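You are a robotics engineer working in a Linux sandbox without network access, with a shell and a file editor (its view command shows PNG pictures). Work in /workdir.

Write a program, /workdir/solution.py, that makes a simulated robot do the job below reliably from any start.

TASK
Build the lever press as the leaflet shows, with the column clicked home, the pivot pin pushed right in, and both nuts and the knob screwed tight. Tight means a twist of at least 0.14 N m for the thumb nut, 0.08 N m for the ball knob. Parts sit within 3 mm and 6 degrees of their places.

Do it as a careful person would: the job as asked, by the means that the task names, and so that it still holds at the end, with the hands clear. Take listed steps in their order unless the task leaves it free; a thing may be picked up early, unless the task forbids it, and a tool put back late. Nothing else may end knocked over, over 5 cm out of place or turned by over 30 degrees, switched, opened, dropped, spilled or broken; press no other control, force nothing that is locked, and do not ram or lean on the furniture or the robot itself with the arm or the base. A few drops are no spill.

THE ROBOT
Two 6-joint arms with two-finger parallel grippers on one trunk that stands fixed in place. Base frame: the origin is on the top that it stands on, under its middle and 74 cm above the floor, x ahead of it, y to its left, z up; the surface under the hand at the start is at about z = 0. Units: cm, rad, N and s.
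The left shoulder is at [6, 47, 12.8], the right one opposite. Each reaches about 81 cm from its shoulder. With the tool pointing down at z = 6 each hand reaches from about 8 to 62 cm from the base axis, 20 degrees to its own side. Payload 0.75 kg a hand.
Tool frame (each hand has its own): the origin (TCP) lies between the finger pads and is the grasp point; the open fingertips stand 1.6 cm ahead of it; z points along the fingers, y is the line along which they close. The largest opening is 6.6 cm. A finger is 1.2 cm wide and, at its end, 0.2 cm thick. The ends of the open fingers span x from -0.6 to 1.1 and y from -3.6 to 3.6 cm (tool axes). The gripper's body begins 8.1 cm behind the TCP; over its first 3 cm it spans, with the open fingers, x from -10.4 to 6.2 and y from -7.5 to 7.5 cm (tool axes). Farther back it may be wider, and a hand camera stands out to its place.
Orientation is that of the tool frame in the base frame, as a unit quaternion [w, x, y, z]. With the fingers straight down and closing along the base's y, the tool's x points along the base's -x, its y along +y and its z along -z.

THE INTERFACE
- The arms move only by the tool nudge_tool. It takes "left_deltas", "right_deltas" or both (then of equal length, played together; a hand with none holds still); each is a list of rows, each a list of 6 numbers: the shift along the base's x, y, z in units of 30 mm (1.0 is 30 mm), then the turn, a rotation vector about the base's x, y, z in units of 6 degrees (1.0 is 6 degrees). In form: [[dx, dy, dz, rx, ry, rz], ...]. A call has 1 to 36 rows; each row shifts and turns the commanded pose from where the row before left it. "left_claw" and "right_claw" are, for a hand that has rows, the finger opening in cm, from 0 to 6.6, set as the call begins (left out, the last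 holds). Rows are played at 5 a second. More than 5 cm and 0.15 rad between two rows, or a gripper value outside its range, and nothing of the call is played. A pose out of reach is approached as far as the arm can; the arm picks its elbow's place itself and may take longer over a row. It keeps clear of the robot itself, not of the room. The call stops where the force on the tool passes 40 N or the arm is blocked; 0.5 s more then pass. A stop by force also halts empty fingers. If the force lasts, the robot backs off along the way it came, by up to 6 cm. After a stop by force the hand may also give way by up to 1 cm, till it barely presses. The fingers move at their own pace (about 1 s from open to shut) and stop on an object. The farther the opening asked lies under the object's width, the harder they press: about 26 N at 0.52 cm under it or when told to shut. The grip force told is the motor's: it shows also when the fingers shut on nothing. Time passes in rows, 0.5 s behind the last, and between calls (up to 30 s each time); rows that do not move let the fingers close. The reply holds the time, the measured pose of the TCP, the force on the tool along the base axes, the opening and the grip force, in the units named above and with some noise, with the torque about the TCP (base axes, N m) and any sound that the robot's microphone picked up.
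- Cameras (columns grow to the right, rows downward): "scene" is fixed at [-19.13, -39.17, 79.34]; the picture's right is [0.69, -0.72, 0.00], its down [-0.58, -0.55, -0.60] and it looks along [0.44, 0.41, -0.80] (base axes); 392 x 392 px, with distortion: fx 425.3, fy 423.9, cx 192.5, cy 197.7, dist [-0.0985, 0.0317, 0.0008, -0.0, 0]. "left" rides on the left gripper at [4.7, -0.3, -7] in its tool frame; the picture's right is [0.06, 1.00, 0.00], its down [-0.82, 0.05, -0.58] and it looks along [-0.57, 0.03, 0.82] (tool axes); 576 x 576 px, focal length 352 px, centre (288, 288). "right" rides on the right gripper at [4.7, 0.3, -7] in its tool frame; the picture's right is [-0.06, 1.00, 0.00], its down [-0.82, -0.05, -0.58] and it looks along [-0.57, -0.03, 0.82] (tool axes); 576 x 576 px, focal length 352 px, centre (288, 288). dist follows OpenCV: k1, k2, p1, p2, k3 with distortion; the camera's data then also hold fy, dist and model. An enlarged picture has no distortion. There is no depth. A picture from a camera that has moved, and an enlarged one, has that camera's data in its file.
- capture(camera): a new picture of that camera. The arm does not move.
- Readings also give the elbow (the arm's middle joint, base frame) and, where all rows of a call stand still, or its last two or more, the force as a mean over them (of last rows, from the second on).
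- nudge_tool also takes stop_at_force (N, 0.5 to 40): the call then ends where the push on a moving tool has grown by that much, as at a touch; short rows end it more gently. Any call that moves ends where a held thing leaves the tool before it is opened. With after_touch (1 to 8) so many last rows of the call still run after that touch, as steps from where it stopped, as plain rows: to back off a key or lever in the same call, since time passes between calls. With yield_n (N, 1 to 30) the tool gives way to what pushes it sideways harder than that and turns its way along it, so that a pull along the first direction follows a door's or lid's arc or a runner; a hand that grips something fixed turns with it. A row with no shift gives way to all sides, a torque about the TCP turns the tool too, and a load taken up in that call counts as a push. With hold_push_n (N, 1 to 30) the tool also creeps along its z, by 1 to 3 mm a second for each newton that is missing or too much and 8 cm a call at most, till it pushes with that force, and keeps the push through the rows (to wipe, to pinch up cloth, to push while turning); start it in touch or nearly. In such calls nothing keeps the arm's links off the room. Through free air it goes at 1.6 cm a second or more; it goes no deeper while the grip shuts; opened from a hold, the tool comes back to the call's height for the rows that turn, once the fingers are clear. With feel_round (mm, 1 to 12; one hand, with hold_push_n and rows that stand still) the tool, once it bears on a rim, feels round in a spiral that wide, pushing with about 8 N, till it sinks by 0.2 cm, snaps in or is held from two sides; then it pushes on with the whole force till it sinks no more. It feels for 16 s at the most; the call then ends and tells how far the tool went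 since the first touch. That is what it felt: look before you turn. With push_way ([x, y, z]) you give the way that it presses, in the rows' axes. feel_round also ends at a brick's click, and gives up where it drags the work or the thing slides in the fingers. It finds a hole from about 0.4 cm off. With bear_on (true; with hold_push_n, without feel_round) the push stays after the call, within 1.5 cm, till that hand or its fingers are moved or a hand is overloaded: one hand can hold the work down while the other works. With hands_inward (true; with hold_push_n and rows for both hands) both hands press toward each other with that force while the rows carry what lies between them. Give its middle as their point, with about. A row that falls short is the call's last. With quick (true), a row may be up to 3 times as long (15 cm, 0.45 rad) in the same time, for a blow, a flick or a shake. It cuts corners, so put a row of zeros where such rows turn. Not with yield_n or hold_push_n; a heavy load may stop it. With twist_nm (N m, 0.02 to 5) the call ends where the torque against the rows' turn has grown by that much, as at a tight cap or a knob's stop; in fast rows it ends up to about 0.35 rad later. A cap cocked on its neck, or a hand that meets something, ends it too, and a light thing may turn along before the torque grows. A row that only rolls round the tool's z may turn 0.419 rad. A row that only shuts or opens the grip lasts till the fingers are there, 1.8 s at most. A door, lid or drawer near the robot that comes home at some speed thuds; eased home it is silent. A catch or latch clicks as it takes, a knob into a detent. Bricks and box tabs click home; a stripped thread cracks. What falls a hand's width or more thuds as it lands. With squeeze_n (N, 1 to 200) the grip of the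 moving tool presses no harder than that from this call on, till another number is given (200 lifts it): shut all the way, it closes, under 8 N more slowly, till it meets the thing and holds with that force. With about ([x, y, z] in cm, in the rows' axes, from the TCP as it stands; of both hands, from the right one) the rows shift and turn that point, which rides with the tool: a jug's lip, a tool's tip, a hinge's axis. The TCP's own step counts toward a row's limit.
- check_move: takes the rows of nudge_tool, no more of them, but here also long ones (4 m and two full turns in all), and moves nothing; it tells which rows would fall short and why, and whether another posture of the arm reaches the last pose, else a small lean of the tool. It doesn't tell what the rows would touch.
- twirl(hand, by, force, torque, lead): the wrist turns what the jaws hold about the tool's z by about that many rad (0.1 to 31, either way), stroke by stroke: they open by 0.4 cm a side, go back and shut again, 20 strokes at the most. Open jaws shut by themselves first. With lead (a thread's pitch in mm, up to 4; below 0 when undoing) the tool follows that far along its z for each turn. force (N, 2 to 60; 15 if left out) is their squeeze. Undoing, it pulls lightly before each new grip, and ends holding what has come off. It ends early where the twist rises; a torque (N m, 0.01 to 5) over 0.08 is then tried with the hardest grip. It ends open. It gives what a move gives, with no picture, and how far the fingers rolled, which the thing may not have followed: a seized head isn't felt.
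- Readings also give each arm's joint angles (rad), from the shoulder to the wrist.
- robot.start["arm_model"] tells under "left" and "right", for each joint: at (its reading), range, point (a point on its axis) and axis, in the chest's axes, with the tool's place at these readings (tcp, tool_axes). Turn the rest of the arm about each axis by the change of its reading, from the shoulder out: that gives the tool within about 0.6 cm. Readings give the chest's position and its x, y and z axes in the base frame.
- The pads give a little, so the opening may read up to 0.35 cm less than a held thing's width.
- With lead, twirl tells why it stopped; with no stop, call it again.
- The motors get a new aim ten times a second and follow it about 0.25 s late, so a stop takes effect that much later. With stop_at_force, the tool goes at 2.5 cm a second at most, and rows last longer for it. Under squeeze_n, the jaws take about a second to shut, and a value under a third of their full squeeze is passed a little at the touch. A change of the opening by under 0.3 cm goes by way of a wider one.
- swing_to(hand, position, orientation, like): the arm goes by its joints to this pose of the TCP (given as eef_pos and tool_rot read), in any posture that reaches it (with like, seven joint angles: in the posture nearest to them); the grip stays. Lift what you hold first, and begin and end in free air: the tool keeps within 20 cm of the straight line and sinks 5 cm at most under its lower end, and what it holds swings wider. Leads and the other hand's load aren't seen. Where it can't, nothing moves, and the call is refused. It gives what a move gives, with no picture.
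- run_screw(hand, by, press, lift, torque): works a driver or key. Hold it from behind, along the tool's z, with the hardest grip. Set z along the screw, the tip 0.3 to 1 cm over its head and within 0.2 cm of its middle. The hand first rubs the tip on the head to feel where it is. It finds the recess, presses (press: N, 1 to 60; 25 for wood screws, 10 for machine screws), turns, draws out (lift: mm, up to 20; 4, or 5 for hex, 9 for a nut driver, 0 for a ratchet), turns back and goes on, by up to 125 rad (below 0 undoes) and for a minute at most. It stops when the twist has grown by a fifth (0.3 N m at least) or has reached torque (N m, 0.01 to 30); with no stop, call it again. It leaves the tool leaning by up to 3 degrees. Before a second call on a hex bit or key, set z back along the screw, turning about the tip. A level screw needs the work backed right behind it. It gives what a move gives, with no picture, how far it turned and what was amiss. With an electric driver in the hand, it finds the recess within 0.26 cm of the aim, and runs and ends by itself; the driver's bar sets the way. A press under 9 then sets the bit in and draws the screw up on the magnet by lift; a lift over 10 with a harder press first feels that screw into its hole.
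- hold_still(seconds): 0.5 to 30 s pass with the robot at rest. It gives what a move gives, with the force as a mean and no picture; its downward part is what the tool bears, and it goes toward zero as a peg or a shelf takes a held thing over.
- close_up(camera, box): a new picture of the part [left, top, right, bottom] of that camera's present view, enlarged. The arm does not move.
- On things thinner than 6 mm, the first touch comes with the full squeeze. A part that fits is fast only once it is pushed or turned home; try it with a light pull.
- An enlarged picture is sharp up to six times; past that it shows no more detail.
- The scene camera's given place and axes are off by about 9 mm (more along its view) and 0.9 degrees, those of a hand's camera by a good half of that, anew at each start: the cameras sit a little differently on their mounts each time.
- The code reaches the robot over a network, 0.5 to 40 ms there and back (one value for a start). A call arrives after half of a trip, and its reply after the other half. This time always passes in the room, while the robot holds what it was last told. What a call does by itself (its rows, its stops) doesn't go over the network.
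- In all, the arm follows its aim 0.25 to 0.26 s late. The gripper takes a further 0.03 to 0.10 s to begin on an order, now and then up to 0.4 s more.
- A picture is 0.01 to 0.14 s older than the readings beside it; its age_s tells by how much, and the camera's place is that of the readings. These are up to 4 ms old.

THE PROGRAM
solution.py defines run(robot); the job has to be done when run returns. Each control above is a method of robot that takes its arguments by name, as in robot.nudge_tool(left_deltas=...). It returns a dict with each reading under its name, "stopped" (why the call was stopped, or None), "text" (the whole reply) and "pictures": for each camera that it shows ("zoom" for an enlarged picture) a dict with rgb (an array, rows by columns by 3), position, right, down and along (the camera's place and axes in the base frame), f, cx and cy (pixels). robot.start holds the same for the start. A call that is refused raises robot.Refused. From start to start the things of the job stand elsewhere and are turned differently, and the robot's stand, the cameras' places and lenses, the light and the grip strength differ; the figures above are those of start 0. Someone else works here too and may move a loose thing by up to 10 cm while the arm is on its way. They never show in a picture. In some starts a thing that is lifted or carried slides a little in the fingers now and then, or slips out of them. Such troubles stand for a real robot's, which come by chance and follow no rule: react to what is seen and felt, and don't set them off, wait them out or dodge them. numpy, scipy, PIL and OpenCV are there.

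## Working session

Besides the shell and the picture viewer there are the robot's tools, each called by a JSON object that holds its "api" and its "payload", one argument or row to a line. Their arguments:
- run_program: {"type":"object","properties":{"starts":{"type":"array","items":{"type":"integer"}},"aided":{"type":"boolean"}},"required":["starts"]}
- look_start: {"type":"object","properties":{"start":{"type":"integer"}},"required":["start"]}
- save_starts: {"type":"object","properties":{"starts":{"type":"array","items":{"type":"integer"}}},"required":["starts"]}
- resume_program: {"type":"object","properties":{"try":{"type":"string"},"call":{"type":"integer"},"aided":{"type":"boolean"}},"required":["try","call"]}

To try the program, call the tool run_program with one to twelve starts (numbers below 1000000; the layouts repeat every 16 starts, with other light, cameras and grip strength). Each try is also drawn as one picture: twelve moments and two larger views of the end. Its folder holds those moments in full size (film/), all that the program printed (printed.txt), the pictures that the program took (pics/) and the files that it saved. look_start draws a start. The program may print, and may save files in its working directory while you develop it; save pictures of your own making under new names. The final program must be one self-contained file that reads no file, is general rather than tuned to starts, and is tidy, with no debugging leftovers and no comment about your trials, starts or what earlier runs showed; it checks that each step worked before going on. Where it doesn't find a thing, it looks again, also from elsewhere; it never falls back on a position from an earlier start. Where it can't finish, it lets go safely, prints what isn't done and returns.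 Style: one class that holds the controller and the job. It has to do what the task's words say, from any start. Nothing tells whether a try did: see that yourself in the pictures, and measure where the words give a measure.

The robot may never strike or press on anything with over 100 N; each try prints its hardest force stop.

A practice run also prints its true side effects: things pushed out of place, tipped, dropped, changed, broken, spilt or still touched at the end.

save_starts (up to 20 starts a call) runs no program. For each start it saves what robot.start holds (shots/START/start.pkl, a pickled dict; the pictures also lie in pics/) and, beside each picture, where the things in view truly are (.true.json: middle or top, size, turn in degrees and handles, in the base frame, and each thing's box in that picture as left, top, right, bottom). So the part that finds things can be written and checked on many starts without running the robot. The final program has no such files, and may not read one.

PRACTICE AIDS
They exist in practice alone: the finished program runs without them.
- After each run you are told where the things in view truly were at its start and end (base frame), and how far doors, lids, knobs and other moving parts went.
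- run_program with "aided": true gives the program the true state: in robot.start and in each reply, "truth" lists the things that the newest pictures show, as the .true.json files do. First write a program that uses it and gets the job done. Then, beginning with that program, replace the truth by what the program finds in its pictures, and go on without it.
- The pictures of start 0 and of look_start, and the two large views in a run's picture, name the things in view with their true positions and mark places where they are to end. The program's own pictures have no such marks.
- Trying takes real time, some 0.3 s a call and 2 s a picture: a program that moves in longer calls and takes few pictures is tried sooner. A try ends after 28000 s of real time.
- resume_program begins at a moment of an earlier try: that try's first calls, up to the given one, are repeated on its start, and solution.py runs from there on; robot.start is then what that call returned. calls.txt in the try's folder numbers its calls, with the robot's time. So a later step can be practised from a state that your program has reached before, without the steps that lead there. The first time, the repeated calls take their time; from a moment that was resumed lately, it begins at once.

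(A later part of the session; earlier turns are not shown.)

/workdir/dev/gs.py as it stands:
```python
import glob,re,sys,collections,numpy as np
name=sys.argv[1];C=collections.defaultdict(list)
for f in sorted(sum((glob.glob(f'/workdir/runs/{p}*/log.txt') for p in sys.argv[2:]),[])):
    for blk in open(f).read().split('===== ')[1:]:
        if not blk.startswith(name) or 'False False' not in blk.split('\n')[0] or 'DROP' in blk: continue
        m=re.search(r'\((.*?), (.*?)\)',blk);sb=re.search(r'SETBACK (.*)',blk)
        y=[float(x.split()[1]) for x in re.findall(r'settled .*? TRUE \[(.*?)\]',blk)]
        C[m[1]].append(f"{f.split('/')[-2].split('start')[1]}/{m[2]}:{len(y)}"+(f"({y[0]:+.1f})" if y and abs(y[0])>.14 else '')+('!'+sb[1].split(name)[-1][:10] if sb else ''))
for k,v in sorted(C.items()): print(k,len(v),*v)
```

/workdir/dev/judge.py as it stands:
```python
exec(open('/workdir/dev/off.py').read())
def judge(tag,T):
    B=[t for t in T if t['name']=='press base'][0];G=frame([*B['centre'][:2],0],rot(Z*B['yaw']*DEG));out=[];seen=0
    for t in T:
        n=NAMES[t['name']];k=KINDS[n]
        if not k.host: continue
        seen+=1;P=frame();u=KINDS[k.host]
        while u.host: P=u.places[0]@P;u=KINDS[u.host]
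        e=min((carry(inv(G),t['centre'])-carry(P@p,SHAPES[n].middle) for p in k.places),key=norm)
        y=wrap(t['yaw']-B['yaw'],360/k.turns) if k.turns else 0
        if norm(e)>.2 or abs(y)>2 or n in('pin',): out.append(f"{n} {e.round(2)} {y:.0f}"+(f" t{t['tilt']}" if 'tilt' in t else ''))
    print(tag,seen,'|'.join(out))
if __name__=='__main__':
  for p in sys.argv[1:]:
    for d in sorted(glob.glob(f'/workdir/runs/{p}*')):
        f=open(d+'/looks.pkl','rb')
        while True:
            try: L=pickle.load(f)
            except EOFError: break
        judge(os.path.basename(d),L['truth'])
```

{"api": "run_program", "payload": {
  "starts": [1825,1826,1829,1830,1832,1833,1834,1835,1836,1838,1839],
  "aided": true
}}

```text
start 1825: the program ran to its end; ended at 1373 s after 1112 calls; force stops 0; side effects: none; picture: runs/076_start1825/film.png
truly, at the start (base frame, cm): press base middle [33.9, -7.1, 1.9], turned 176.0 degrees; die plate middle [2.5, 29.0, 0.5], turned 61.0 degrees; brass nest middle [28.3, 6.7, 1.2], turned -10.0 degrees; press head middle [33.1, 12.4, 4.4], turned -179.0 degrees; guide bush middle [37.3, -43.3, 1.9], turned -3.0 degrees; return spring middle [4.5, -9.6, 1.1], turned 3.0 degrees; steel ram middle [38.4, -21.0, 5.2], turned -78.0 degrees; finger guard middle [39.5, -26.1, 3.4], turned -78.0 degrees; red lever middle [24.5, -23.6, 1.6], turned 55.0 degrees; pivot pin middle [9.9, -27.2, 0.9], turned -121.0 degrees; thumb nut middle [12.4, 21.3, 0.7], turned 103.0 degrees; thumb nut middle [33.2, 38.7, 0.7], turned -145.0 degrees; square column middle [34.3, 18.6, 5.6], turned -95.0 degrees; ball knob middle [7.9, -34.4, 1.4], turned 15.0 degrees; leaflet middle [55.7, -3.4, 13.3], turned -89.0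 degrees; wooden holder middle [39.0, -23.5, 1.5], turned -78.0 degrees
truly, at the end (base frame, cm): press base middle [31.4, -10.3, 1.9], turned 175.0 degrees; die plate middle [30.9, -10.3, 1.9], turned -6.0 degrees; brass nest middle [30.9, -10.3, 2.6], turned -6.0 degrees; press head middle [34.1, -10.6, 14.8], turned 175.0 degrees; guide bush middle [30.9, -10.3, 12.1], turned -15.0 degrees; return spring middle [30.8, -10.3, 14.6], turned -68.0 degrees; steel ram middle [30.9, -10.3, 11.9], turned -139.0 degrees; finger guard middle [25.0, -9.7, 4.4], turned 175.0 degrees; red lever middle [30.2, -10.3, 18.3], turned 176.0 degrees; pivot pin middle [34.6, -9.9, 18.0], turned 175.0 degrees; thumb nut middle [30.6, -13.4, 3.1], turned 54.0 degrees; thumb nut middle [31.2, -7.1, 3.1], turned 111.0 degrees; square column middle [37.4, -10.9, 7.0], turned -95.0 degrees; ball knob middle [24.6, -9.9, 19.9], turned -158.0 degrees; wooden holder middle [38.8, -23.6, 1.5], turned -78.0 degrees
The press is built.

start 1826: the program ran to its end; ended at 1428 s after 1255 calls; force stops 0; side effects: none; picture: runs/076_start1826/film.png
truly, at the start (base frame, cm): press base middle [38.7, -14.4, 1.9], turned 178.0 degrees; die plate middle [17.9, -9.4, 0.5], turned 157.0 degrees; brass nest middle [25.3, 5.4, 1.2], turned 171.0 degrees; press head middle [42.1, 32.4, 4.4], turned -171.0 degrees; guide bush middle [28.5, -48.1, 1.9], turned 152.0 degrees; return spring middle [15.8, -26.4, 1.1], turned 130.0 degrees; steel ram middle [41.1, -31.1, 5.2], turned -74.0 degrees; finger guard middle [42.6, -36.1, 3.4], turned -74.0 degrees; red lever middle [31.9, -30.7, 1.6], turned -93.0 degrees; pivot pin middle [26.6, -37.9, 0.9], turned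 -123.0 degrees; thumb nut middle [20.4, 11.3, 0.7], turned -71.0 degrees; thumb nut middle [26.4, 27.2, 0.7], turned -71.0 degrees; square column middle [46.4, 9.4, 5.6], turned -123.0 degrees; ball knob middle [18.3, -37.4, 1.4], turned 103.0 degrees; wooden holder middle [41.8, -33.6, 1.5], turned -74.0 degrees; leaflet middle [60.7, -14.8, 13.3], turned -89.0 degrees
truly, at the end (base frame, cm): press base middle [38.7, -14.4, 1.9], turned 178.0 degrees; die plate middle [38.2, -14.4, 1.9], turned 178.0 degrees; brass nest middle [38.2, -14.4, 2.6], turned 178.0 degrees; press head middle [41.3, -14.5, 14.8], turned 178.0 degrees; guide bush middle [38.1, -14.4, 12.1], turned 148.0 degrees; return spring middle [38.1, -14.4, 14.6], turned 66.0 degrees; steel ram middle [38.2, -14.4, 11.9], turned -76.0 degrees; finger guard middle [32.3, -14.2, 4.4], turned -2.0 degrees; red lever middle [37.5, -14.3, 18.3], turned 177.0 degrees; pivot pin middle [41.9, -13.8, 18.0], turned 178.0 degrees; thumb nut middle [38.3, -11.2, 3.1], turned -133.0 degrees; thumb nut middle [38.1, -17.6, 3.1], turned -171.0 degrees; square column middle [44.7, -14.6, 7.0], turned 178.0 degrees; ball knob middle [31.9, -14.0, 19.9], turned 54.0 degrees; wooden holder middle [41.7, -33.7, 1.5], turned -74.0 degrees
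Setback: the nut has slid in the fingers.
Setback: the nut slipped out of the fingers.
Setback: the column has slid in the fingers.
The press is built.

start 1829: the program ran to its end; ended at 1257 s after 1327 calls; force stops 0; side effects: none; picture: runs/076_start1829/film.png
truly, at the start (base frame, cm): press base middle [30.0, 0.0, 1.9], turned 142.0 degrees; die plate middle [37.6, 41.4, 0.5], turned 46.0 degrees; brass nest middle [44.8, 30.8, 1.2], turned -108.0 degrees; press head middle [31.3, 13.3, 4.4], turned 4.0 degrees; guide bush middle [10.3, -29.8, 1.9], turned 36.0 degrees; return spring middle [21.1, -41.5, 1.1], turned 50.0 degrees; steel ram middle [35.0, -15.5, 5.2], turned -85.0 degrees; finger guard middle [35.5, -20.7, 3.4], turned -85.0 degrees; red lever middle [28.6, -23.9, 1.6], turned -85.0 degrees; pivot pin middle [21.3, -19.5, 0.9], turned -98.0 degrees; thumb nut middle [9.7, 24.2, 0.7], turned 46.0 degrees; thumb nut middle [21.6, 43.5, 0.7], turned -39.0 degrees; square column middle [27.2, 30.5, 5.6], turned -58.0 degrees; ball knob middle [4.7, -31.7, 1.4], turned 118.0 degrees; wooden holder middle [35.3, -18.1, 1.5], turned -85.0 degrees; leaflet middle [54.2, -0.9, 13.3], turned -88.0 degrees
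truly, at the end (base frame, cm): press base middle [19.9, -1.6, 1.9], turned 128.0 degrees; die plate middle [19.6, -1.2, 1.9], turned -52.0 degrees; brass nest middle [19.6, -1.3, 2.6], turned 128.0 degrees; press head middle [21.5, -3.7, 14.8], turned 128.0 degrees; guide bush middle [19.6, -1.2, 12.2], turned -93.0 degrees; return spring middle [19.5, -1.2, 14.6], turned -35.0 degrees; steel ram middle [19.6, -1.2, 11.9], turned -5.0 degrees; finger guard middle [15.9, 3.4, 4.4], turned -52.0 degrees; red lever middle [19.1, -0.7, 18.3], turned 127.0 degrees; pivot pin middle [22.4, -3.6, 18.0], turned 128.0 degrees; thumb nut middle [22.1, 0.8, 3.1], turned 37.0 degrees; thumb nut middle [17.1, -3.2, 3.1], turned -125.0 degrees; square column middle [23.6, -6.3, 7.0], turned 128.0 degrees; ball knob middle [15.7, 3.8, 19.9], turned -106.0 degrees; wooden holder middle [35.2, -18.1, 1.5], turned -85.0 degrees
Setback: the base is not where it was.
The press is built.

start 1830: the program ran to its end; ended at 1237 s after 1493 calls; force stops 0; side effects: none; picture: runs/076_start1830/film.png
truly, at the start (base frame, cm): press base middle [20.5, -0.4, 1.9], turned -158.0 degrees; die plate middle [-10.9, 36.6, 0.5], turned -156.0 degrees; brass nest middle [2.9, 28.4, 1.2], turned 47.0 degrees; press head middle [20.1, 24.3, 4.4], turned -96.0 degrees; guide bush middle [16.6, 11.7, 1.9], turned 119.0 degrees; return spring middle [40.9, -31.6, 1.1], turned 106.0 degrees; steel ram middle [30.5, -14.8, 5.2], turned -104.0 degrees; finger guard middle [29.3, -19.9, 3.4], turned -104.0 degrees; red lever middle [8.3, -17.8, 1.6], turned 180.0 degrees; pivot pin middle [11.6, -26.8, 0.9], turned -89.0 degrees; thumb nut middle [11.2, 21.1,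 0.7], turned -106.0 degrees; thumb nut middle [25.0, 37.3, 0.7], turned 78.0 degrees; square column middle [26.6, 30.1, 5.6], turned -61.0 degrees; ball knob middle [-0.1, -30.7, 1.4], turned -52.0 degrees; leaflet middle [46.4, 4.8, 13.3], turned -89.0 degrees; wooden holder middle [29.9, -17.4, 1.5], turned -104.0 degrees
truly, at the end (base frame, cm): press base middle [20.5, -0.4, 1.9], turned -158.0 degrees; die plate middle [20.0, -0.5, 1.9], turned 22.0 degrees; brass nest middle [20.0, -0.5, 2.6], turned 22.0 degrees; press head middle [23.0, 0.5, 14.8], turned -158.0 degrees; guide bush middle [20.0, -0.6, 12.2], turned -103.0 degrees; return spring middle [20.0, -0.7, 14.6], turned 111.0 degrees; steel ram middle [20.0, -0.6, 11.9], turned -96.0 degrees; finger guard middle [14.6, -2.8, 4.4], turned -158.0 degrees; red lever middle [19.4, -0.9, 18.3], turned -158.0 degrees; pivot pin middle [23.2, 1.4, 18.0], turned -158.0 degrees; thumb nut middle [18.8, 2.4, 3.1], turned 177.0 degrees; thumb nut middle [21.2, -3.6, 3.1], turned 85.0 degrees; square column middle [26.1, 1.8, 7.0], turned -158.0 degrees; ball knob middle [14.2, -3.0, 19.9], turned 124.0 degrees; wooden holder middle [29.9, -17.5, 1.5], turned -103.0 degrees; leaflet middle [46.4, 4.8, 13.3], turned -89.0 degrees
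Setback: the nut is not where it was.
The press is built.

start 1832: the program ran to its end; ended at 1244 s after 1042 calls; force stops 0; side effects: none; picture: runs/076_start1832/film.png
truly, at the start (base frame, cm): press base middle [24.8, -3.5, 1.9], turned -140.0 degrees; die plate middle [2.9, 8.7, 0.5], turned -82.0 degrees; brass nest middle [25.8, 11.7, 1.2], turned -42.0 degrees; press head middle [44.5, 26.4, 4.4], turned 67.0 degrees; guide bush middle [40.8, -33.6, 1.9], turned 152.0 degrees; return spring middle [39.8, -29.2, 1.1], turned 167.0 degrees; steel ram middle [34.4, -18.3, 5.2], turned -84.0 degrees; finger guard middle [34.9, -23.4, 3.4], turned -84.0 degrees; red lever middle [21.9, -23.7, 1.6], turned -136.0 degrees; pivot pin middle [8.7, -30.2, 0.9], turned -73.0 degrees; thumb nut middle [8.8, 35.6, 0.7], turned -19.0 degrees; square column middle [27.2, 21.6, 5.6], turned -48.0 degrees; ball knob middle [22.4, -36.2, 1.4], turned 164.0 degrees; wooden holder middle [34.7, -20.9, 1.5], turned -84.0 degrees; leaflet middle [55.1, -4.5, 13.3], turned -89.0 degrees
truly, at the end (base frame, cm): press base middle [24.7, -3.5, 1.9], turned -141.0 degrees; die plate middle [24.3, -3.8, 1.9], turned 40.0 degrees; brass nest middle [24.3, -3.8, 2.6], turned 39.0 degrees; press head middle [26.8, -1.8, 14.8], turned -141.0 degrees; guide bush middle [24.3, -3.8, 12.1], turned 115.0 degrees; return spring middle [24.3, -3.9, 14.6], turned -37.0 degrees; steel ram middle [24.3, -3.8, 11.9], turned -98.0 degrees; finger guard middle [19.8, -7.6, 4.4], turned -141.0 degrees; red lever middle [23.8, -4.2, 18.3], turned -142.0 degrees; pivot pin middle [26.7, -0.9, 18.0], turned -141.0 degrees; thumb nut middle [22.3, -1.4,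 3.1], turned -57.0 degrees; thumb nut middle [26.4, -6.3, 3.1], turned 172.0 degrees; square column middle [29.3, 0.3, 7.0], turned -141.0 degrees; ball knob middle [19.3, -7.7, 19.9], turned 171.0 degrees; wooden holder middle [34.4, -21.1, 1.5], turned -84.0 degrees
The press is built.

start 1833: the program ran to its end; ended at 1360 s after 1284 calls; force stops 0; side effects: none; picture: runs/076_start1833/film.png
truly, at the start (base frame, cm): press base middle [20.3, -5.6, 1.9], turned 30.0 degrees; die plate middle [32.9, 32.1, 0.5], turned -63.0 degrees; brass nest middle [39.3, 1.5, 1.2], turned -141.0 degrees; press head middle [22.8, 13.7, 4.4], turned 70.0 degrees; guide bush middle [46.5, -34.5, 1.9], turned -169.0 degrees; return spring middle [24.6, -37.2, 1.1], turned -93.0 degrees; steel ram middle [39.5, -17.8, 5.2], turned -112.0 degrees; finger guard middle [37.5, -22.6, 3.4], turned -112.0 degrees; red lever middle [28.4, -25.3, 1.6], turned -82.0 degrees; pivot pin middle [22.7, -26.9, 0.9], turned -100.0 degrees; thumb nut middle [31.4, 18.3, 0.7], turned -116.0 degrees; thumb nut middle [13.8, 35.0, 0.7], turned 70.0 degrees; square column middle [38.9, 17.5, 5.6], turned -95.0 degrees; ball knob middle [14.2, -36.4, 1.4], turned -11.0 degrees; wooden holder middle [38.5, -20.2, 1.5], turned -112.0 degrees; leaflet middle [56.4, -5.8, 13.3], turned -90.0 degrees
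truly, at the end (base frame, cm): press base middle [20.4, -5.9, 1.9], turned 29.0 degrees; die plate middle [20.8, -5.7, 1.9], turned -151.0 degrees; brass nest middle [20.8, -5.7, 2.6], turned -151.0 degrees; press head middle [18.0, -7.2, 14.8], turned 29.0 degrees; return spring middle [20.8, -5.6, 14.6], turned 90.0 degrees; steel ram middle [20.7, -5.6, 11.9], turned 60.0 degrees; finger guard middle [25.9, -2.7, 4.4], turned -151.0 degrees; red lever middle [21.4, -5.3, 18.3], turned 29.0 degrees; pivot pin middle [18.0, -8.0, 18.0], turned 30.0 degrees; thumb nut middle [19.2, -2.8, 3.1], turned -76.0 degrees; thumb nut middle [22.4, -8.4, 3.1], turned 60.0 degrees; square column middle [15.1, -8.8, 7.0], turned 119.0 degrees; ball knob middle [26.3, -2.6, 19.9], turned 80.0 degrees; wooden holder middle [38.4, -20.2, 1.5], turned -112.0 degrees
Setback: the column slipped out of the fingers.
The press is built.

start 1834: the program ran to its end; ended at 1673 s after 1543 calls; force stops 0; side effects: none; picture: runs/076_start1834/film.png
truly, at the start (base frame, cm): press base middle [16.0, 10.4, 1.9], turned -112.0 degrees; die plate middle [37.4, 9.6, 0.5], turned 56.0 degrees; brass nest middle [33.2, 35.3, 1.2], turned -86.0 degrees; press head middle [34.1, 24.1, 4.4], turned -87.0 degrees; guide bush middle [28.5, 1.5, 1.9], turned 5.0 degrees; return spring middle [30.7, -6.7, 1.1], turned -20.0 degrees; steel ram middle [40.1, -26.2, 5.2], turned -113.0 degrees; finger guard middle [38.1, -31.0, 3.4], turned -113.0 degrees; red lever middle [27.2, -16.6, 1.6], turned -112.0 degrees; pivot pin middle [16.4, -17.7, 0.9], turned -76.0 degrees; thumb nut middle [20.5, 33.4, 0.7], turned 73.0 degrees; thumb nut middle [20.2, 42.5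, 0.7], turned 119.0 degrees; square column middle [43.0, 25.1, 5.6], turned -101.0 degrees; ball knob middle [25.1, -34.3, 1.4], turned -90.0 degrees; leaflet middle [56.9, 5.3, 13.3], turned -93.0 degrees; wooden holder middle [39.1, -28.6, 1.5], turned -113.0 degrees
truly, at the end (base frame, cm): press base middle [16.0, 10.4, 1.9], turned -112.0 degrees; die plate middle [15.8, 9.9, 1.9], turned 67.0 degrees; brass nest middle [15.8, 9.9, 2.6], turned -112.0 degrees; press head middle [17.0, 12.9, 14.8], turned -113.0 degrees; guide bush middle [15.7, 9.9, 12.1], turned 132.0 degrees; return spring middle [15.6, 9.9, 14.6], turned 91.0 degrees; steel ram middle [15.7, 9.9, 11.9], turned 53.0 degrees; finger guard middle [13.5, 4.5, 4.4], turned -112.0 degrees; red lever middle [15.4, 9.4, 18.3], turned -115.0 degrees; pivot pin middle [16.5, 13.6, 18.0], turned -113.0 degrees; thumb nut middle [12.8, 11.2, 3.1], turned 81.0 degrees; thumb nut middle [18.8, 8.7, 3.1], turned 137.0 degrees; square column middle [18.3, 16.0, 7.0], turned 157.0 degrees; ball knob middle [13.0, 4.3, 19.9], turned -101.0 degrees; wooden holder middle [39.0, -28.7, 1.5], turned -113.0 degrees; blue carton middle [22.0, -75.0, 1.7], turned 7.0 degrees
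Setback: the nut is not where it was.
Setback: the lever is not home.
Setback: the lever has slid in the fingers.
Setback: the lever slipped out of the fingers.
The press is built.

start 1835: the program ran to its end; ended at 1485 s after 1275 calls; force stops 0; side effects: none; picture: runs/076_start1835/film.png
truly, at the start (base frame, cm): press base middle [22.9, -13.6, 1.9], turned 76.0 degrees; die plate middle [16.2, 17.5, 0.5], turned 138.0 degrees; brass nest middle [25.4, 32.4, 1.2], turned 22.0 degrees; press head middle [38.8, 15.9, 4.4], turned 129.0 degrees; guide bush middle [28.4, 3.9, 1.9], turned 91.0 degrees; return spring middle [37.0, -3.0, 1.1], turned 129.0 degrees; steel ram middle [41.6, -24.8, 5.2], turned -101.0 degrees; finger guard middle [40.6, -29.9, 3.4], turned -101.0 degrees; red lever middle [33.2, -21.0, 1.6], turned -90.0 degrees; pivot pin middle [17.3, -28.2, 0.9], turned -85.0 degrees; thumb nut middle [18.6, 31.3, 0.7], turned 117.0 degrees; thumb nut middle [34.1, 44.3, 0.7], turned -52.0 degrees; square column middle [40.4, 24.2, 5.6], turned -75.0 degrees; leaflet middle [57.2, 9.3, 13.3], turned -91.0 degrees; wooden holder middle [41.1, -27.3, 1.5], turned -101.0 degrees
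truly, at the end (base frame, cm): press base middle [22.9, -13.6, 1.9], turned 76.0 degrees; die plate middle [23.0, -13.0, 1.9], turned 76.0 degrees; brass nest middle [23.0, -13.0, 2.6], turned -105.0 degrees; press head middle [22.2, -16.2, 14.8], turned 76.0 degrees; guide bush middle [23.0, -13.1, 12.1], turned -59.0 degrees; return spring middle [23.0, -13.0, 14.6], turned -6.0 degrees; steel ram middle [22.9, -13.1, 11.9], turned 137.0 degrees; finger guard middle [24.5, -7.4, 4.4], turned -104.0 degrees; red lever middle [23.2, -12.5, 18.3], turned 74.0 degrees; pivot pin middle [22.8, -16.8, 18.0], turned 75.0 degrees; thumb nut middle [19.9, -12.3, 3.1], turned -165.0 degrees; square column middle [21.4, -19.4, 7.0], turned -104.0 degrees; ball knob middle [24.8, -7.0, 19.9], turned 23.0 degrees; wooden holder middle [40.9, -27.5, 1.5], turned -100.0 degrees
The press is built.

start 1836: the program ran to its end; ended at 1335 s after 1148 calls; force stops 2, the hardest at 40 N; side effects: none; picture: runs/076_start1836/film.png
truly, at the start (base frame, cm): press base middle [30.7, 0.9, 1.9], turned -57.0 degrees; die plate middle [22.9, 26.3, 0.5], turned -35.0 degrees; brass nest middle [36.1, 21.3, 1.2], turned -84.0 degrees; press head middle [45.3, 13.5, 4.4], turned -92.0 degrees; guide bush middle [17.1, 0.4, 1.9], turned -144.0 degrees; return spring middle [41.0, -16.4, 1.1], turned 84.0 degrees; steel ram middle [39.1, -25.9, 5.2], turned -61.0 degrees; finger guard middle [41.6, -30.4, 3.4], turned -61.0 degrees; red lever middle [30.6, -28.2, 1.6], turned -89.0 degrees; pivot pin middle [16.0, -30.2, 0.9], turned -65.0 degrees; thumb nut middle [30.9, 38.9, 0.7], turned -179.0 degrees; thumb nut middle [27.2, 46.6, 0.7], turned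 -146.0 degrees; square column middle [38.4, 28.6, 5.6], turned -102.0 degrees; ball knob middle [26.1, -36.4, 1.4], turned 101.0 degrees; wooden holder middle [40.3, -28.1, 1.5], turned -61.0 degrees; leaflet middle [61.8, 2.1, 13.3], turned -90.0 degrees
truly, at the end (base frame, cm): press base middle [26.7, 1.1, 1.9], turned -77.0 degrees; die plate middle [26.8, 0.6, 1.9], turned 103.0 degrees; brass nest middle [26.8, 0.6, 2.6], turned -77.0 degrees; press head middle [26.1, 3.7, 14.8], turned -77.0 degrees; guide bush middle [26.8, 0.6, 12.1], turned -19.0 degrees; steel ram middle [26.8, 0.6, 11.9], turned -33.0 degrees; finger guard middle [28.1, -5.2, 4.4], turned 103.0 degrees; red lever middle [26.9, -0.1, 18.3], turned -78.0 degrees; pivot pin middle [25.3, 4.0, 18.0], turned -77.0 degrees; thumb nut middle [29.9, 1.3, 3.1], turned 109.0 degrees; thumb nut middle [23.7, -0.1, 3.1], turned 127.0 degrees; square column middle [25.4, 6.9, 7.0], turned -167.0 degrees; ball knob middle [28.1, -5.6, 19.9], turned 173.0 degrees; wooden holder middle [40.1, -28.2, 1.5], turned -62.0 degrees; blue carton middle [22.0, -75.0, 1.7], turned 7.0 degrees
Setback: the base is not where it was.
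Setback: the nest is not where it was.
The press is built.

start 1838: the program ran to its end; ended at 1385 s after 1387 calls; force stops 0; side effects: none; picture: runs/076_start1838/film.png
truly, at the start (base frame, cm): press base middle [15.7, -0.8, 1.9], turned -110.0 degrees; die plate middle [5.0, 23.1, 0.5], turned 88.0 degrees; brass nest middle [33.1, 5.7, 1.2], turned -58.0 degrees; press head middle [18.5, 41.1, 4.4], turned 39.0 degrees; guide bush middle [7.6, -21.2, 1.9], turned -52.0 degrees; return spring middle [17.5, -22.7, 1.1], turned -38.0 degrees; steel ram middle [32.9, -28.8, 5.2], turned -60.0 degrees; finger guard middle [35.5, -33.3, 3.4], turned -60.0 degrees; red lever middle [37.2, -8.4, 1.6], turned 154.0 degrees; pivot pin middle [12.1, -35.3, 0.9], turned -119.0 degrees; thumb nut middle [16.9, 19.5, 0.7], turned 35.0 degrees; thumb nut middle [21.9, 33.3, 0.7], turned 153.0 degrees; square column middle [37.1, 16.7, 5.6], turned -57.0 degrees; ball knob middle [20.6, -39.8, 1.4], turned -175.0 degrees; wooden holder middle [34.2, -31.0, 1.5], turned -60.0 degrees; leaflet middle [56.4, -2.8, 13.3], turned -90.0 degrees
truly, at the end (base frame, cm): press base middle [15.7, -0.8, 1.9], turned -110.0 degrees; die plate middle [15.5, -1.2, 1.9], turned 70.0 degrees; brass nest middle [15.5, -1.2, 2.6], turned -110.0 degrees; press head middle [16.6, 1.7, 14.8], turned -110.0 degrees; guide bush middle [15.5, -1.2, 12.1], turned -66.0 degrees; return spring middle [15.5, -1.3, 14.6], turned -25.0 degrees; steel ram middle [15.5, -1.2, 11.9], turned -20.0 degrees; finger guard middle [13.5, -6.8, 4.4], turned 70.0 degrees; red lever middle [15.2, -1.9, 18.3], turned -110.0 degrees; pivot pin middle [16.0, 2.4, 18.0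], turned -110.0 degrees; thumb nut middle [18.5, -2.3, 3.1], turned 2.0 degrees; thumb nut middle [12.5, -0.2, 3.1], turned -160.0 degrees; square column middle [17.7, 4.9, 7.0], turned -110.0 degrees; ball knob middle [13.3, -7.2, 19.9], turned -123.0 degrees; wooden holder middle [34.1, -31.1, 1.5], turned -60.0 degrees
Setback: the plate slipped out of the fingers.
The press is built.

start 1839: the program ran to its end; ended at 1463 s after 1180 calls; force stops 1, the hardest at 40 N; side effects: none; picture: runs/076_start1839/film.png
truly, at the start (base frame, cm): press base middle [37.1, -3.3, 1.9], turned -96.0 degrees; die plate middle [41.7, 12.1, 0.5], turned -117.0 degrees; brass nest middle [20.9, 3.6, 1.2], turned 16.0 degrees; press head middle [35.7, 29.3, 4.4], turned -70.0 degrees; guide bush middle [27.0, 10.6, 1.9], turned 31.0 degrees; steel ram middle [34.9, -21.0, 5.2], turned -80.0 degrees; finger guard middle [35.8, -26.1, 3.4], turned -80.0 degrees; red lever middle [22.9, -15.0, 1.6], turned -124.0 degrees; pivot pin middle [13.9, -26.6, 0.9], turned -123.0 degrees; thumb nut middle [12.8, 23.5, 0.7], turned 140.0 degrees; thumb nut middle [38.5, 44.2, 0.7], turned 174.0 degrees; square column middle [38.7, 20.2, 5.6], turned -50.0 degrees; ball knob middle [22.8, -44.6, 1.4], turned -59.0 degrees; wooden holder middle [35.4, -23.5, 1.5], turned -80.0 degrees; leaflet middle [60.4, 2.9, 13.3], turned -86.0 degrees
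truly, at the end (base frame, cm): press base middle [34.3, -6.1, 1.9], turned -79.0 degrees; die plate middle [34.4, -6.6, 1.9], turned 101.0 degrees; brass nest middle [34.4, -6.6, 2.6], turned -80.0 degrees; press head middle [33.8, -3.5, 14.8], turned -79.0 degrees; guide bush middle [34.4, -6.6, 12.2], turned 86.0 degrees; return spring middle [34.4, -6.6, 14.6], turned 127.0 degrees; steel ram middle [34.4, -6.6, 11.9], turned -50.0 degrees; finger guard middle [35.5, -12.4, 4.4], turned -79.0 degrees; red lever middle [34.6, -7.2, 18.3], turned -80.0 degrees; pivot pin middle [33.0, -3.1, 18.0], turned -79.0 degrees; thumb nut middle [31.2, -7.2, 3.1], turned 103.0 degrees; thumb nut middle [37.5, -6.0, 3.1], turned 52.0 degrees; square column middle [33.2, -0.2, 7.0], turned -79.0 degrees; ball knob middle [35.6, -12.8, 19.9], turned 27.0 degrees; wooden holder middle [35.3, -23.6, 1.5], turned -80.0 degrees
Setback: the column has slid in the fingers.
Setback: the pin slipped out of the fingers.
The press is built.
```

```bash
cd /workdir; python3 dev/judge.py 076 2>&1 | cut -c1-160 | head -30; python3 dev/gs.py guard 076; for d in runs/076_*; do echo -n "${d#*start}: "; grep "^   hook" $d/log.txt | awk 'NR%4==0' | sed 's/ *hook \(\[[^]]*\]\).*/\1/' | tr '\n' ' '; echo; done
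```

```text
076_start1825 13 lever [ 0.2  0.1 -0.1] 1 t2|pin [ 0.15  0.07 -0.  ] 0 t91|knob [ 0.16  0.19 -0.25] 0 t2
076_start1826 13 lever [ 0.2  -0.06 -0.1 ] -1 t2|pin [ 0.12  0.04 -0.  ] 0 t91|knob [ 0.16 -0.16 -0.25] 0 t2
076_start1829 13 lever [ 0.2   0.08 -0.1 ] -1 t2|pin [ 0.18  0.01 -0.  ] 0 t91|knob [ 0.19 -0.01 -0.25] 0 t2
076_start1830 13 lever [ 0.21  0.05 -0.1 ] 0 t2|pin [0.12 0.09 0.  ] 0 t91|knob [ 0.17  0.05 -0.25] 0 t2
076_start1832 13 pin [ 0.11 -0.01  0.  ] 0 t91|knob [ 0.19 -0.13 -0.25] 0 t2
076_start1833 13 pin [0.18 0.08 0.  ] 1 t91|knob [ 0.11  0.03 -0.25] 0 t2
076_start1834 13 spring [ 0.11 -0.18 -0.1 ] 0 t1|lever [ 0.15 -0.18 -0.1 ] -3 t2|pin [ 0.15  0.01 -0.  ] -1 t91|knob [ 0.13 -0.5  -0.25] 0 t2
076_start1835 13 pin [0.17 0.07 0.  ] -1 t91|knob [ 0.21 -0.25 -0.25] 0 t1
076_start1836 13 lever [ 0.21 -0.08 -0.1 ] -1 t2|pin [ 0.16  0.04 -0.  ] 0 t91|knob [ 0.19 -0.14 -0.25] 0 t2
076_start1838 13 lever [ 0.2  -0.09 -0.1 ] 0 t2|pin [ 0.19 -0.06  0.  ] 0 t91|knob [ 0.18 -0.07 -0.25] 0 t2
076_start1839 13 pin [0.11 0.05 0.  ] 0 t91|knob [ 0.17 -0.   -0.25] 0 t2
0 11 1825/0:1 1826/0:1 1829/0:1 1830/0:1 1832/0:1 1833/0:2 1834/0:1 1835/0:1 1836/0:1 1838/0:1 1839/0:1
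1825: [-0.23  0.35 -0.2 ] [ 0.2  -0.16  0.09] 
1826: [-0.28  0.33 -0.79] [ 0.33 -0.17  0.27] 
1829: [-0.24  0.37  0.67] [ 0.29 -0.   -0.38] 
1830: [-0.26  0.46 -0.76] [ 0.2  -0.04 -0.17] 
1832: [-0.27  0.43 -0.99] [ 0.08 -0.1   0.15] 
1833: [-0.28  0.21  0.56] [ 0.26 -0.2   0.98] 
1834: [-0.49  0.15 -0.29] [-0.33  0.33 -0.88] [ 0.54 -0.07 -0.28] 
1835: [-0.22  0.26 -0.31] [ 0.13 -0.2  -0.41] 
1836: [-0.19  0.37 -0.91] [ 0.23 -0.07  0.39] 
1838: [-0.28  0.51 -0.99] [ 0.02  0.15 -0.13] 
1839: [-0.26  0.37 -0.73] [0.17 0.02 0.1 ] 
```

```bash
cd /workdir && grep -n "def hook" -A48 src/h_steps.py
```

```text
55:    def hook(self, arm, thing, home):
56-        """Lowers the lever tail first behind its place, draws it on until its notch catches on the fork,
57-        and lays it flat while bearing down on it. If it then rides high, it is hooked again with a longer draw."""
58-        for draw in (0.3, 0.55, 0.75):
59-            tool = home @ cocked(18, -0.45) @ inv(arm.hold)
60-            self.glide(arm, frame(0.5 * Z) @ tool, 0.3, free=False)
61-            self.note("cocked", self.true(thing))
62-            if self.seat(arm, thing, tool) > 0.4:
63-                break
64-            for angle, share, press in ((16, 1, 0.4), (8, 1, 0.35), (3, 0.85, 0.3), (0, 0.5, 0.25)):
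65-                self.glide(arm, frame(-press * Z) @ home @ cocked(angle, share * draw) @ inv(arm.hold), 0.15, free=False)
66-                self.check_hold(self.look(arm))
67-                self.note("hook", twist_of(inv(home) @ arm.tool @ arm.hold)[::2] * [1, 1, -1 / DEG], self.true(thing))
68-            if (arm.tool @ arm.hold - home)[2, 3] < 0.2:
69-                return
70-        raise Setback("the lever sticks in the fork")
71-
72-    def push(self, arm, thing, home):
73-        """Pushes the pin through the lever by stages. It watches the head meanwhile, which leans when the pin sticks."""
74-        head, snags = self.named["head"], 0
75-        way = head.pose[:3, 1]
76-        aim = thing.gap = (home - arm.tool)[:3, 3] @ way
77-        while thing.gap > 0.65 and snags < 5:
78-            if thing.gap - aim > 0.9:
79-                snags, aim = snags + 1, thing.gap - 0.4
80-                self.wiggle(arm, frame(-aim * way) @ home, way, min(2 + snags, 6), 2 + 0.4 * snags)
81-            else:
82-                aim = max(aim - 1.0, -0.3)
83-                self.glide(arm, frame(-aim * way) @ home, 0.25, free=False)
84-            seen = self.spot(self.look(arm), head)
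85-            thing.gap = (home - arm.tool if seen is None else seen @ thing.seat - arm.tool @ arm.hold)[:3, 3] @ way
86-            self.note("push", np.array([aim, (home - arm.tool)[:3, 3] @ way, thing.gap]), self.true(thing))
87-        if not self.fast(thing):
88-            self.named["lever"].done = False
89-            raise Setback("the pin sticks")
90-
91-    def tamp(self, pin):
92-        """Pushes the pin right home with the closed fingertips. Held between them it would bind."""
93-        head, plans = self.named["head"], self.fitting(pin, [grip for grip in self.grips(pin) if grip.hold.rank == 0], count=1)
94-        if not plans:
95-            raise Impasse("the pin is out of reach")
96-        arm, hold = plans[0].arm, plans[0].hold
97-        touch = inv(hold.pose)
98-        while gaps(finger_bodies(touch, 0.3), [(pin.shape, frame())]) < 0:
99-            touch = frame(-0.05 * Y) @ touch
100-        self.note("===== tamp", arm.name, hold.tilt, touch[:3, 3])
101-        self.make_way(arm)
102-        self.set_claw(arm, 4.5, 2)
103-        self.travel(arm, head.pose @ pin.seat @ frame((0, -1.5, 4)) @ touch)
```

```bash
cd /workdir && grep -n "not where it was" -B12 -A6 src/*.py | head -80; for s in 1829 1836; do echo == $s; grep -n "not where it was" -B8 -A5 runs/076_start$s/log.txt | cut -c1-200 | head -50; done
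```

```text
src/f_sight.py-313-        finally:
src/f_sight.py-314-            self.vacated = []
src/f_sight.py-315-            self.move_to(thing, best.pose)
src/f_sight.py-316-        if best.score == 0.45:
src/f_sight.py-317-            raise Impasse(f"the {thing.name} is nowhere to be seen")
src/f_sight.py-318-        self.adopt(thing, best)
src/f_sight.py-319-
src/f_sight.py-320-    def lose(self, view, thing):
src/f_sight.py-321-        """Notes that a thing is missing from the view, alone or together with what it sat on."""
src/f_sight.py-322-        while thing.host and self.spot(view, thing.host) is None:
src/f_sight.py-323-            thing = thing.host
src/f_sight.py-324-        thing.lost, thing.done = True, thing.done and not thing.host
src/f_sight.py:325:        return Setback(f"the {thing.name} is not where it was")
src/f_sight.py-326-
src/f_sight.py-327-    def move_to(self, thing, pose):
src/f_sight.py-328-        """Notes a new pose for a thing and for all that is joined to it."""
src/f_sight.py-329-        for member in self.family(thing):
src/f_sight.py-330-            if member is not thing and (thing.done or not thing.host):
src/f_sight.py-331-                member.pose = rigid(pose @ inv(thing.pose) @ member.pose)
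== 1829
67-   #62 nudge_tool r t=136 {'right_deltas': 9} [28.55 -7.75  3.05] F [21.9 15.3 -5.6] w 4.61 24 
68-   #63 nudge_tool r t=138 {'right_deltas': 9} [25.85 -7.71  3.07] F [19.8 11.2 -5. ] w 4.7 24 
69-   #64 nudge_tool r t=140 {'right_deltas': 6} [24.26 -7.29  3.06] F [18.1  9.  -4.8] w 4.74 24 
70-   #65 nudge_tool r t=141 {'right_deltas': 2} [24.25 -7.25  3.08] F [1.9 5.6 0.5] w 4.74 24 
71-   #66 nudge_tool r t=142 {'right_deltas': 4} [24.31 -7.27  3.08] F [ 1.1  2.2 -0.9] w 6.18 0 
72-   #67 nudge_tool r t=145 {'right_deltas': 9} [24.24 -7.2   7.45] F [ 2.2  2.4 -7.4] w 6.18 0 
73-   slid 5 [ 0.56 -0.17  0.02] -1.3762862495115815
74-  fit#68 base  0.34 len 94 [-0.15 -1.17  0.35] [ 0.53  0.48 -7.62]
75:   SETBACK the base is not where it was
76-   #69 swing_to l t=146 {} [22.07 37.71 27.24] F [ 1.2  0.7 -4.7] w 6.59 0 
77-   #70 nudge_tool l t=146 {'left_deltas': 2} [22.05 37.72 27.25] F [ 1.   1.3 -4.4] w 6.59 0 
78-   #71 nudge_tool l t=147 {'left_deltas': 2} [22.03 37.71 27.26] F [ 1.4  0.5 -4.1] w 6.59 0 
79-   #72 swing_to r t=148 {} [24.25 -7.19  7.58] F [-2.2 -2.6 -1.5] w 6.18 0 
80-   #73 nudge_tool r t=149 {'right_deltas': 2} [24.26 -7.18  7.59] F [-1.6 -1.8 -0.6] w 6.18 0 
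== 1836
68-   #63 nudge_tool l t=138 {'left_deltas': 13} [27.49  7.51  3.5 ] F [-8.5 14.7  1.2] w 4.82 23 
69-   #64 nudge_tool l t=140 {'left_deltas': 9} [26.07  7.83  3.48] F [ 22.  -14.9  -0.6] w 4.82 24 
70-   #65 nudge_tool l t=142 {'left_deltas': 5} [24.74  7.44  3.45] F [ 19.5 -12.2  -0.5] w 4.82 23 
71-   #66 nudge_tool l t=142 {'left_deltas': 2} [24.75  7.42  3.43] F [ 4.7 -9.3  3.3] w 4.82 23 
72-   #67 nudge_tool l t=144 {'left_deltas': 4} [24.77  7.4   3.41] F [ 3.5 -7.7  1.3] w 6.2 0 
73-   #68 nudge_tool l t=146 {'left_deltas': 9} [24.63  7.47  7.6 ] F [-0.7  1.2 -8.4] w 6.2 0 
74-   slid 4 [0.6  0.22 0.29] 0.9094857096974086
75-  fit#69 base  0.24 len 96 [0.01 0.3  0.2 ] [-0.66 -0.23  3.26]
76:   SETBACK the base is not where it was
77-   #70 swing_to l t=147 {} [24.67  7.38  7.61] F [ 4.6 -9.6  0.4] w 6.2 0 
78-   #71 nudge_tool l t=148 {'left_deltas': 2} [24.66  7.39  7.61] F [ 3.6 -5.1  0. ] w 6.2 0 
79-   #72 nudge_tool l t=150 {'left_deltas': 7} [24.56  7.48 10.53] F [ 1.   0.5 -8.6] w 6.2 0 
80-   #73 nudge_tool l t=152 {'left_deltas': 5} [24.49  7.61 16.5 ] F [ 0.5 -3.7 -6.8] w 6.2 0 
81-   #74 swing_to r t=152 {} [ 22.05 -37.75  27.13] F [-1.5 -0.2 -5.8] w 6.6 0 
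--
333-  fit#426 nut  0.62 len 15 [0.01 0.03 0.08] [-0.57  0.22  0.08]
334-   gap [0.08] TRUE [ 0.02 -0.04 -0.  ] yaw -174 tilt 0 z [2.4, 3.8] base [26.7, 1.1] -77 0
335-CHECKPOINT nut real 605 cpu 96 426
336-   ===== nest left 5.5 (0, 8) False False
337-   #427 nudge_tool l t=518 {'left_deltas': 2} [32.59  6.75  6.85] F [ 2.4 -1.4  4.6] w 3.7 0 
338-  MOVED nest #428..429 [36.1 21.3  1.2] -84.0 -> [31.  25.8  1.2] -83.0 tilt 0 tools [32.  7.  6.] [ 22. -38.  27.]
339-   #429 nudge_tool l t=521 {'left_deltas': 14} [34.8  21.57  7.61] F [ 9.  -8.7 -3.5] w 3.7 0 
340-  fit#430 nest  0.01 len 40 [ 0.01 -0.19 -0.02] [-0.15 -0.01 -0.75]
341:   SETBACK the nest is not where it was
342-   #431 swing_to l t=522 {} [34.75 21.63  7.58] F [-0.8  2.8 -3.7] w 3.7 0 
343-   #432 nudge_tool l t=523 {'left_deltas': 2} [34.75 21.62  7.59] F [-1.7  3.3 -3.3] w 3.7 0 
344-   #433 nudge_tool l t=525 {'left_deltas': 7} [34.14 21.37 10.56] F [  1.    0.1 -10. ] w 3.7 0 
345-   #434 nudge_tool l t=526 {'left_deltas': 6} [33.86 21.18 16.58] F [ 0.6 -0.1 -7.9] w 3.7 0 
346-   #435 swing_to r t=527 {} [ 22.07 -37.75  27.37] F [-3.2 -2.4 -7.4] w 6.6 0 
```

```bash
cd /workdir && cat dev/hk.py; python3 dev/hk.py 075 076 063 2>&1 | cut -c1-200 | head -80
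```

```text
import glob,re,sys,numpy as np
np.set_printoptions(precision=2,suppress=True,linewidth=220)
R=[]
for f in sorted(sum((glob.glob(f'/workdir/runs/{p}*/log.txt') for p in sys.argv[1:]),[])):
    L=open(f).read().split('\n');H=[]
    for i,l in enumerate(L):
        if l.startswith('   cocked'): H=[]
        if l.startswith('   hook'):
            v=[np.array(x.split(),float) for x in re.findall(r'\[([^\],]*)\]',l)[:2]];H.append(np.r_[v[0],v[1][[0,2]] if len(v)>1 else [np.nan]*2])
            if len(H)==4:
                g=next((m for m in L[i:] if m.startswith(('   gap','   cocked'))),'');R.append((f.split('/')[-2],np.array(H),g[:60]))
A=np.array([r[1] for r in R]);print(len(R))
for k in range(4):
    print('stage',k,*[f'{n} {np.nanpercentile(A[:,k,j],[0,5,50,95,100])}' for j,n in ((0,'x'),(1,'z'),(3,'tx'),(4,'tz'))])
for r in sorted(R,key=lambda r:-r[1][3,1])[:8]: print(r[0],'x',r[1][:,0],'z',r[1][:,1],'tx',r[1][:,3],'tz',r[1][:,4],r[2])
47
stage 0 x [-0.51 -0.48  0.17  0.31  0.4 ] z [-0.16 -0.    0.21  0.34  0.38] tx [-1.31 -1.14 -0.46 -0.25 -0.18] tz [0.9 1.  1.2 1.4 1.4]
stage 1 x [-0.4  -0.33  0.22  0.38  0.61] z [-0.17 -0.11  0.08  0.26  0.36] tx [-0.8  -0.68 -0.08  0.07  0.17] tz [0.1  0.33 0.6  0.7  0.8 ]
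stage 2 x [-0.41 -0.37  0.2   0.38  0.8 ] z [-0.28 -0.18 -0.01  0.36  0.4 ] tx [-0.6  -0.51  0.08  0.16  0.26] tz [-0.1  0.   0.2  0.5  0.5]
stage 3 x [-0.49 -0.28  0.18  0.32  0.61] z [-0.23 -0.2  -0.02  0.41  0.51] tx [-0.5  -0.41  0.12  0.24  0.26] tz [-0.1  -0.1  -0.1   0.37  0.4 ]
076_start1838 x [-0.33 -0.4  -0.33 -0.28] z [0.03 0.36 0.33 0.51] tx [-0.68 -0.37 -0.24 -0.05] tz [0.9 0.6 0.4 0.2]    cocked TRUE [-0.87 -0.06  1.8 ] yaw 0 tilt 16 z [16.8, 23
076_start1830 x [-0.41 -0.28 -0.33 -0.26] z [0.21 0.28 0.4  0.46] tx [-1.06 -0.55 -0.42 -0.33] tz [1.2 0.7 0.5 0.3]    cocked TRUE [-1.09  0.04  1.8 ] yaw 0 tilt 17 z [16.7, 23
076_start1832 x [-0.42 -0.31 -0.37 -0.27] z [0.13 0.18 0.3  0.43] tx [-0.94 -0.5  -0.36 -0.08] tz [1.1 0.7 0.4 0.3]    cocked TRUE [-1.08  0.06  2.  ] yaw 0 tilt 17 z [17.0, 23
076_start1829 x [-0.51 -0.3  -0.24 -0.24] z [0.33 0.28 0.39 0.37] tx [-1.06 -0.64 -0.42 -0.42] tz [1.1 0.7 0.4 0.3]    cocked TRUE [-1.22  0.04  1.7 ] yaw 0 tilt 14 z [17.0, 23
076_start1836 x [-0.28 -0.39 -0.37 -0.19] z [-0.16  0.23  0.32  0.37] tx [-1.12 -0.69 -0.49 -0.2 ] tz [1.1 0.7 0.5 0.3]    cocked TRUE [-1.12 -0.07  1.8 ] yaw 0 tilt 18 z [16.6, 23
076_start1839 x [-0.35 -0.31 -0.33 -0.26] z [0.11 0.18 0.31 0.37] tx [-0.9  -0.51 -0.41 -0.2 ] tz [1.2 0.7 0.5 0.3]    cocked TRUE [-1.1   0.02  1.8 ] yaw -1 tilt 17 z [16.8, 2
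075_start1813 x [-0.25  0.12  0.11  0.11] z [0.16 0.21 0.38 0.36] tx [-0.93 -0.29 -0.15 -0.01] tz [1.1 0.7 0.5 0.4]    gap [inf inf inf] TRUE [ 15.07   1.2  -17.3 ] yaw -177 ti
076_start1825 x [-0.33 -0.28 -0.28 -0.23] z [0.2  0.23 0.29 0.35] tx [-1.01 -0.6  -0.4  -0.3 ] tz [1.1 0.7 0.4 0.3]    cocked TRUE [-1.1  -0.01  2.2 ] yaw 0 tilt 17 z [17.2, 24
```

```bash
cd /workdir && cat >> dev/hk.py <<'E'
print('--- low x')
for r in sorted(R,key=lambda r:r[1][3,0]):
    if r[1][3,1]<0.2 and r[1][3,0]<0.02: print(r[0],'x',r[1][:,0],'z',r[1][:,1],'tx',r[1][:,3],'tz',r[1][:,4],r[2])
E
ls runs | cut -d_ -f1 | uniq -c | tr '\n' ' '; python3 dev/hk.py 05 06 07 2>&1 | cut -c1-200 | sed -n '1,5p;/low x/,$p'
```

```text
      1 002       1 003       1 004       3 005       1 006       1 007       1 008       8 009       1 010       1 011       1 012       1 013       1 014       1 015       1 016       1 017       1 018       1 019       1 020       1 021       1 022       1 023       1 024       1 025       1 026       1 027       1 028       1 029       1 030       1 031       1 032       1 033       1 034       1 035       1 036       1 037       1 038       1 039       4 052       1 056       6 058      11 059       1 060       1 061      12 062      12 063      12 064      12 065       1 066       1 067      12 068       1 069       1 070       5 071       5 072      10 073       6 074      12 075      11 076 93
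stage 0 x [-0.51 -0.41  0.14  0.31  0.5 ] z [-0.16 -0.    0.22  0.34  0.62] tx [-1.31 -1.08 -0.44 -0.22 -0.1 ] tz [0.9 1.  1.2 1.4 1.7]
stage 1 x [-0.4  -0.31  0.23  0.37  0.61] z [-0.2  -0.12  0.06  0.23  0.36] tx [-0.8  -0.62 -0.08  0.04  0.17] tz [0.1  0.36 0.6  0.7  0.8 ]
stage 2 x [-0.41 -0.33  0.21  0.34  0.8 ] z [-0.28 -0.21 -0.04  0.32  0.4 ] tx [-0.6  -0.42  0.1   0.2   0.26] tz [-0.1 -0.   0.1  0.5  0.5]
stage 3 x [-0.49 -0.27  0.2   0.31  0.61] z [-0.3  -0.2  -0.07  0.37  0.51] tx [-0.5  -0.33  0.13  0.25  0.27] tz [-0.1 -0.1 -0.1  0.3  0.4]
--- low x
076_start1834 x [-0.51 -0.34 -0.41 -0.49] z [0.07 0.19 0.23 0.15] tx [-1.15 -0.61 -0.52 -0.39] tz [1.1 0.6 0.4 0.2]    gap [0.69 0.71] TRUE [-0.2  -0.11 -0.  ] yaw -1 tilt 8 z 
073_start1604 x [-0.05 -0.04 -0.05 -0.04] z [ 0.23  0.12 -0.03 -0.02] tx [-0.22 -0.01  0.2   0.2 ] tz [ 1.   0.5 -0.1 -0.1]    gap [0.06] TRUE [ 0.2  -0.07 -0.1 ] yaw -1 tilt 1 z [16.5
063_start58 x [ 0.1   0.07  0.07 -0.01] z [ 0.22  0.1  -0.01 -0.  ] tx [-0.24  0.04  0.13  0.17] tz [ 1.   0.5 -0.  -0.1]    gap [0.05] TRUE [ 0.17  0.06 -0.1 ] yaw 1 tilt 1 z [16.5,
073_start1602 x [ 0.5   0.47 -0.05  0.01] z [ 0.14  0.03  0.07 -0.04] tx [-0.1   0.1   0.01  0.2 ] tz [ 1.2  0.3  0.1 -0.1]    gap [0.07] TRUE [ 0.2   0.04 -0.1 ] yaw 1 tilt 1 z [16.5,
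```

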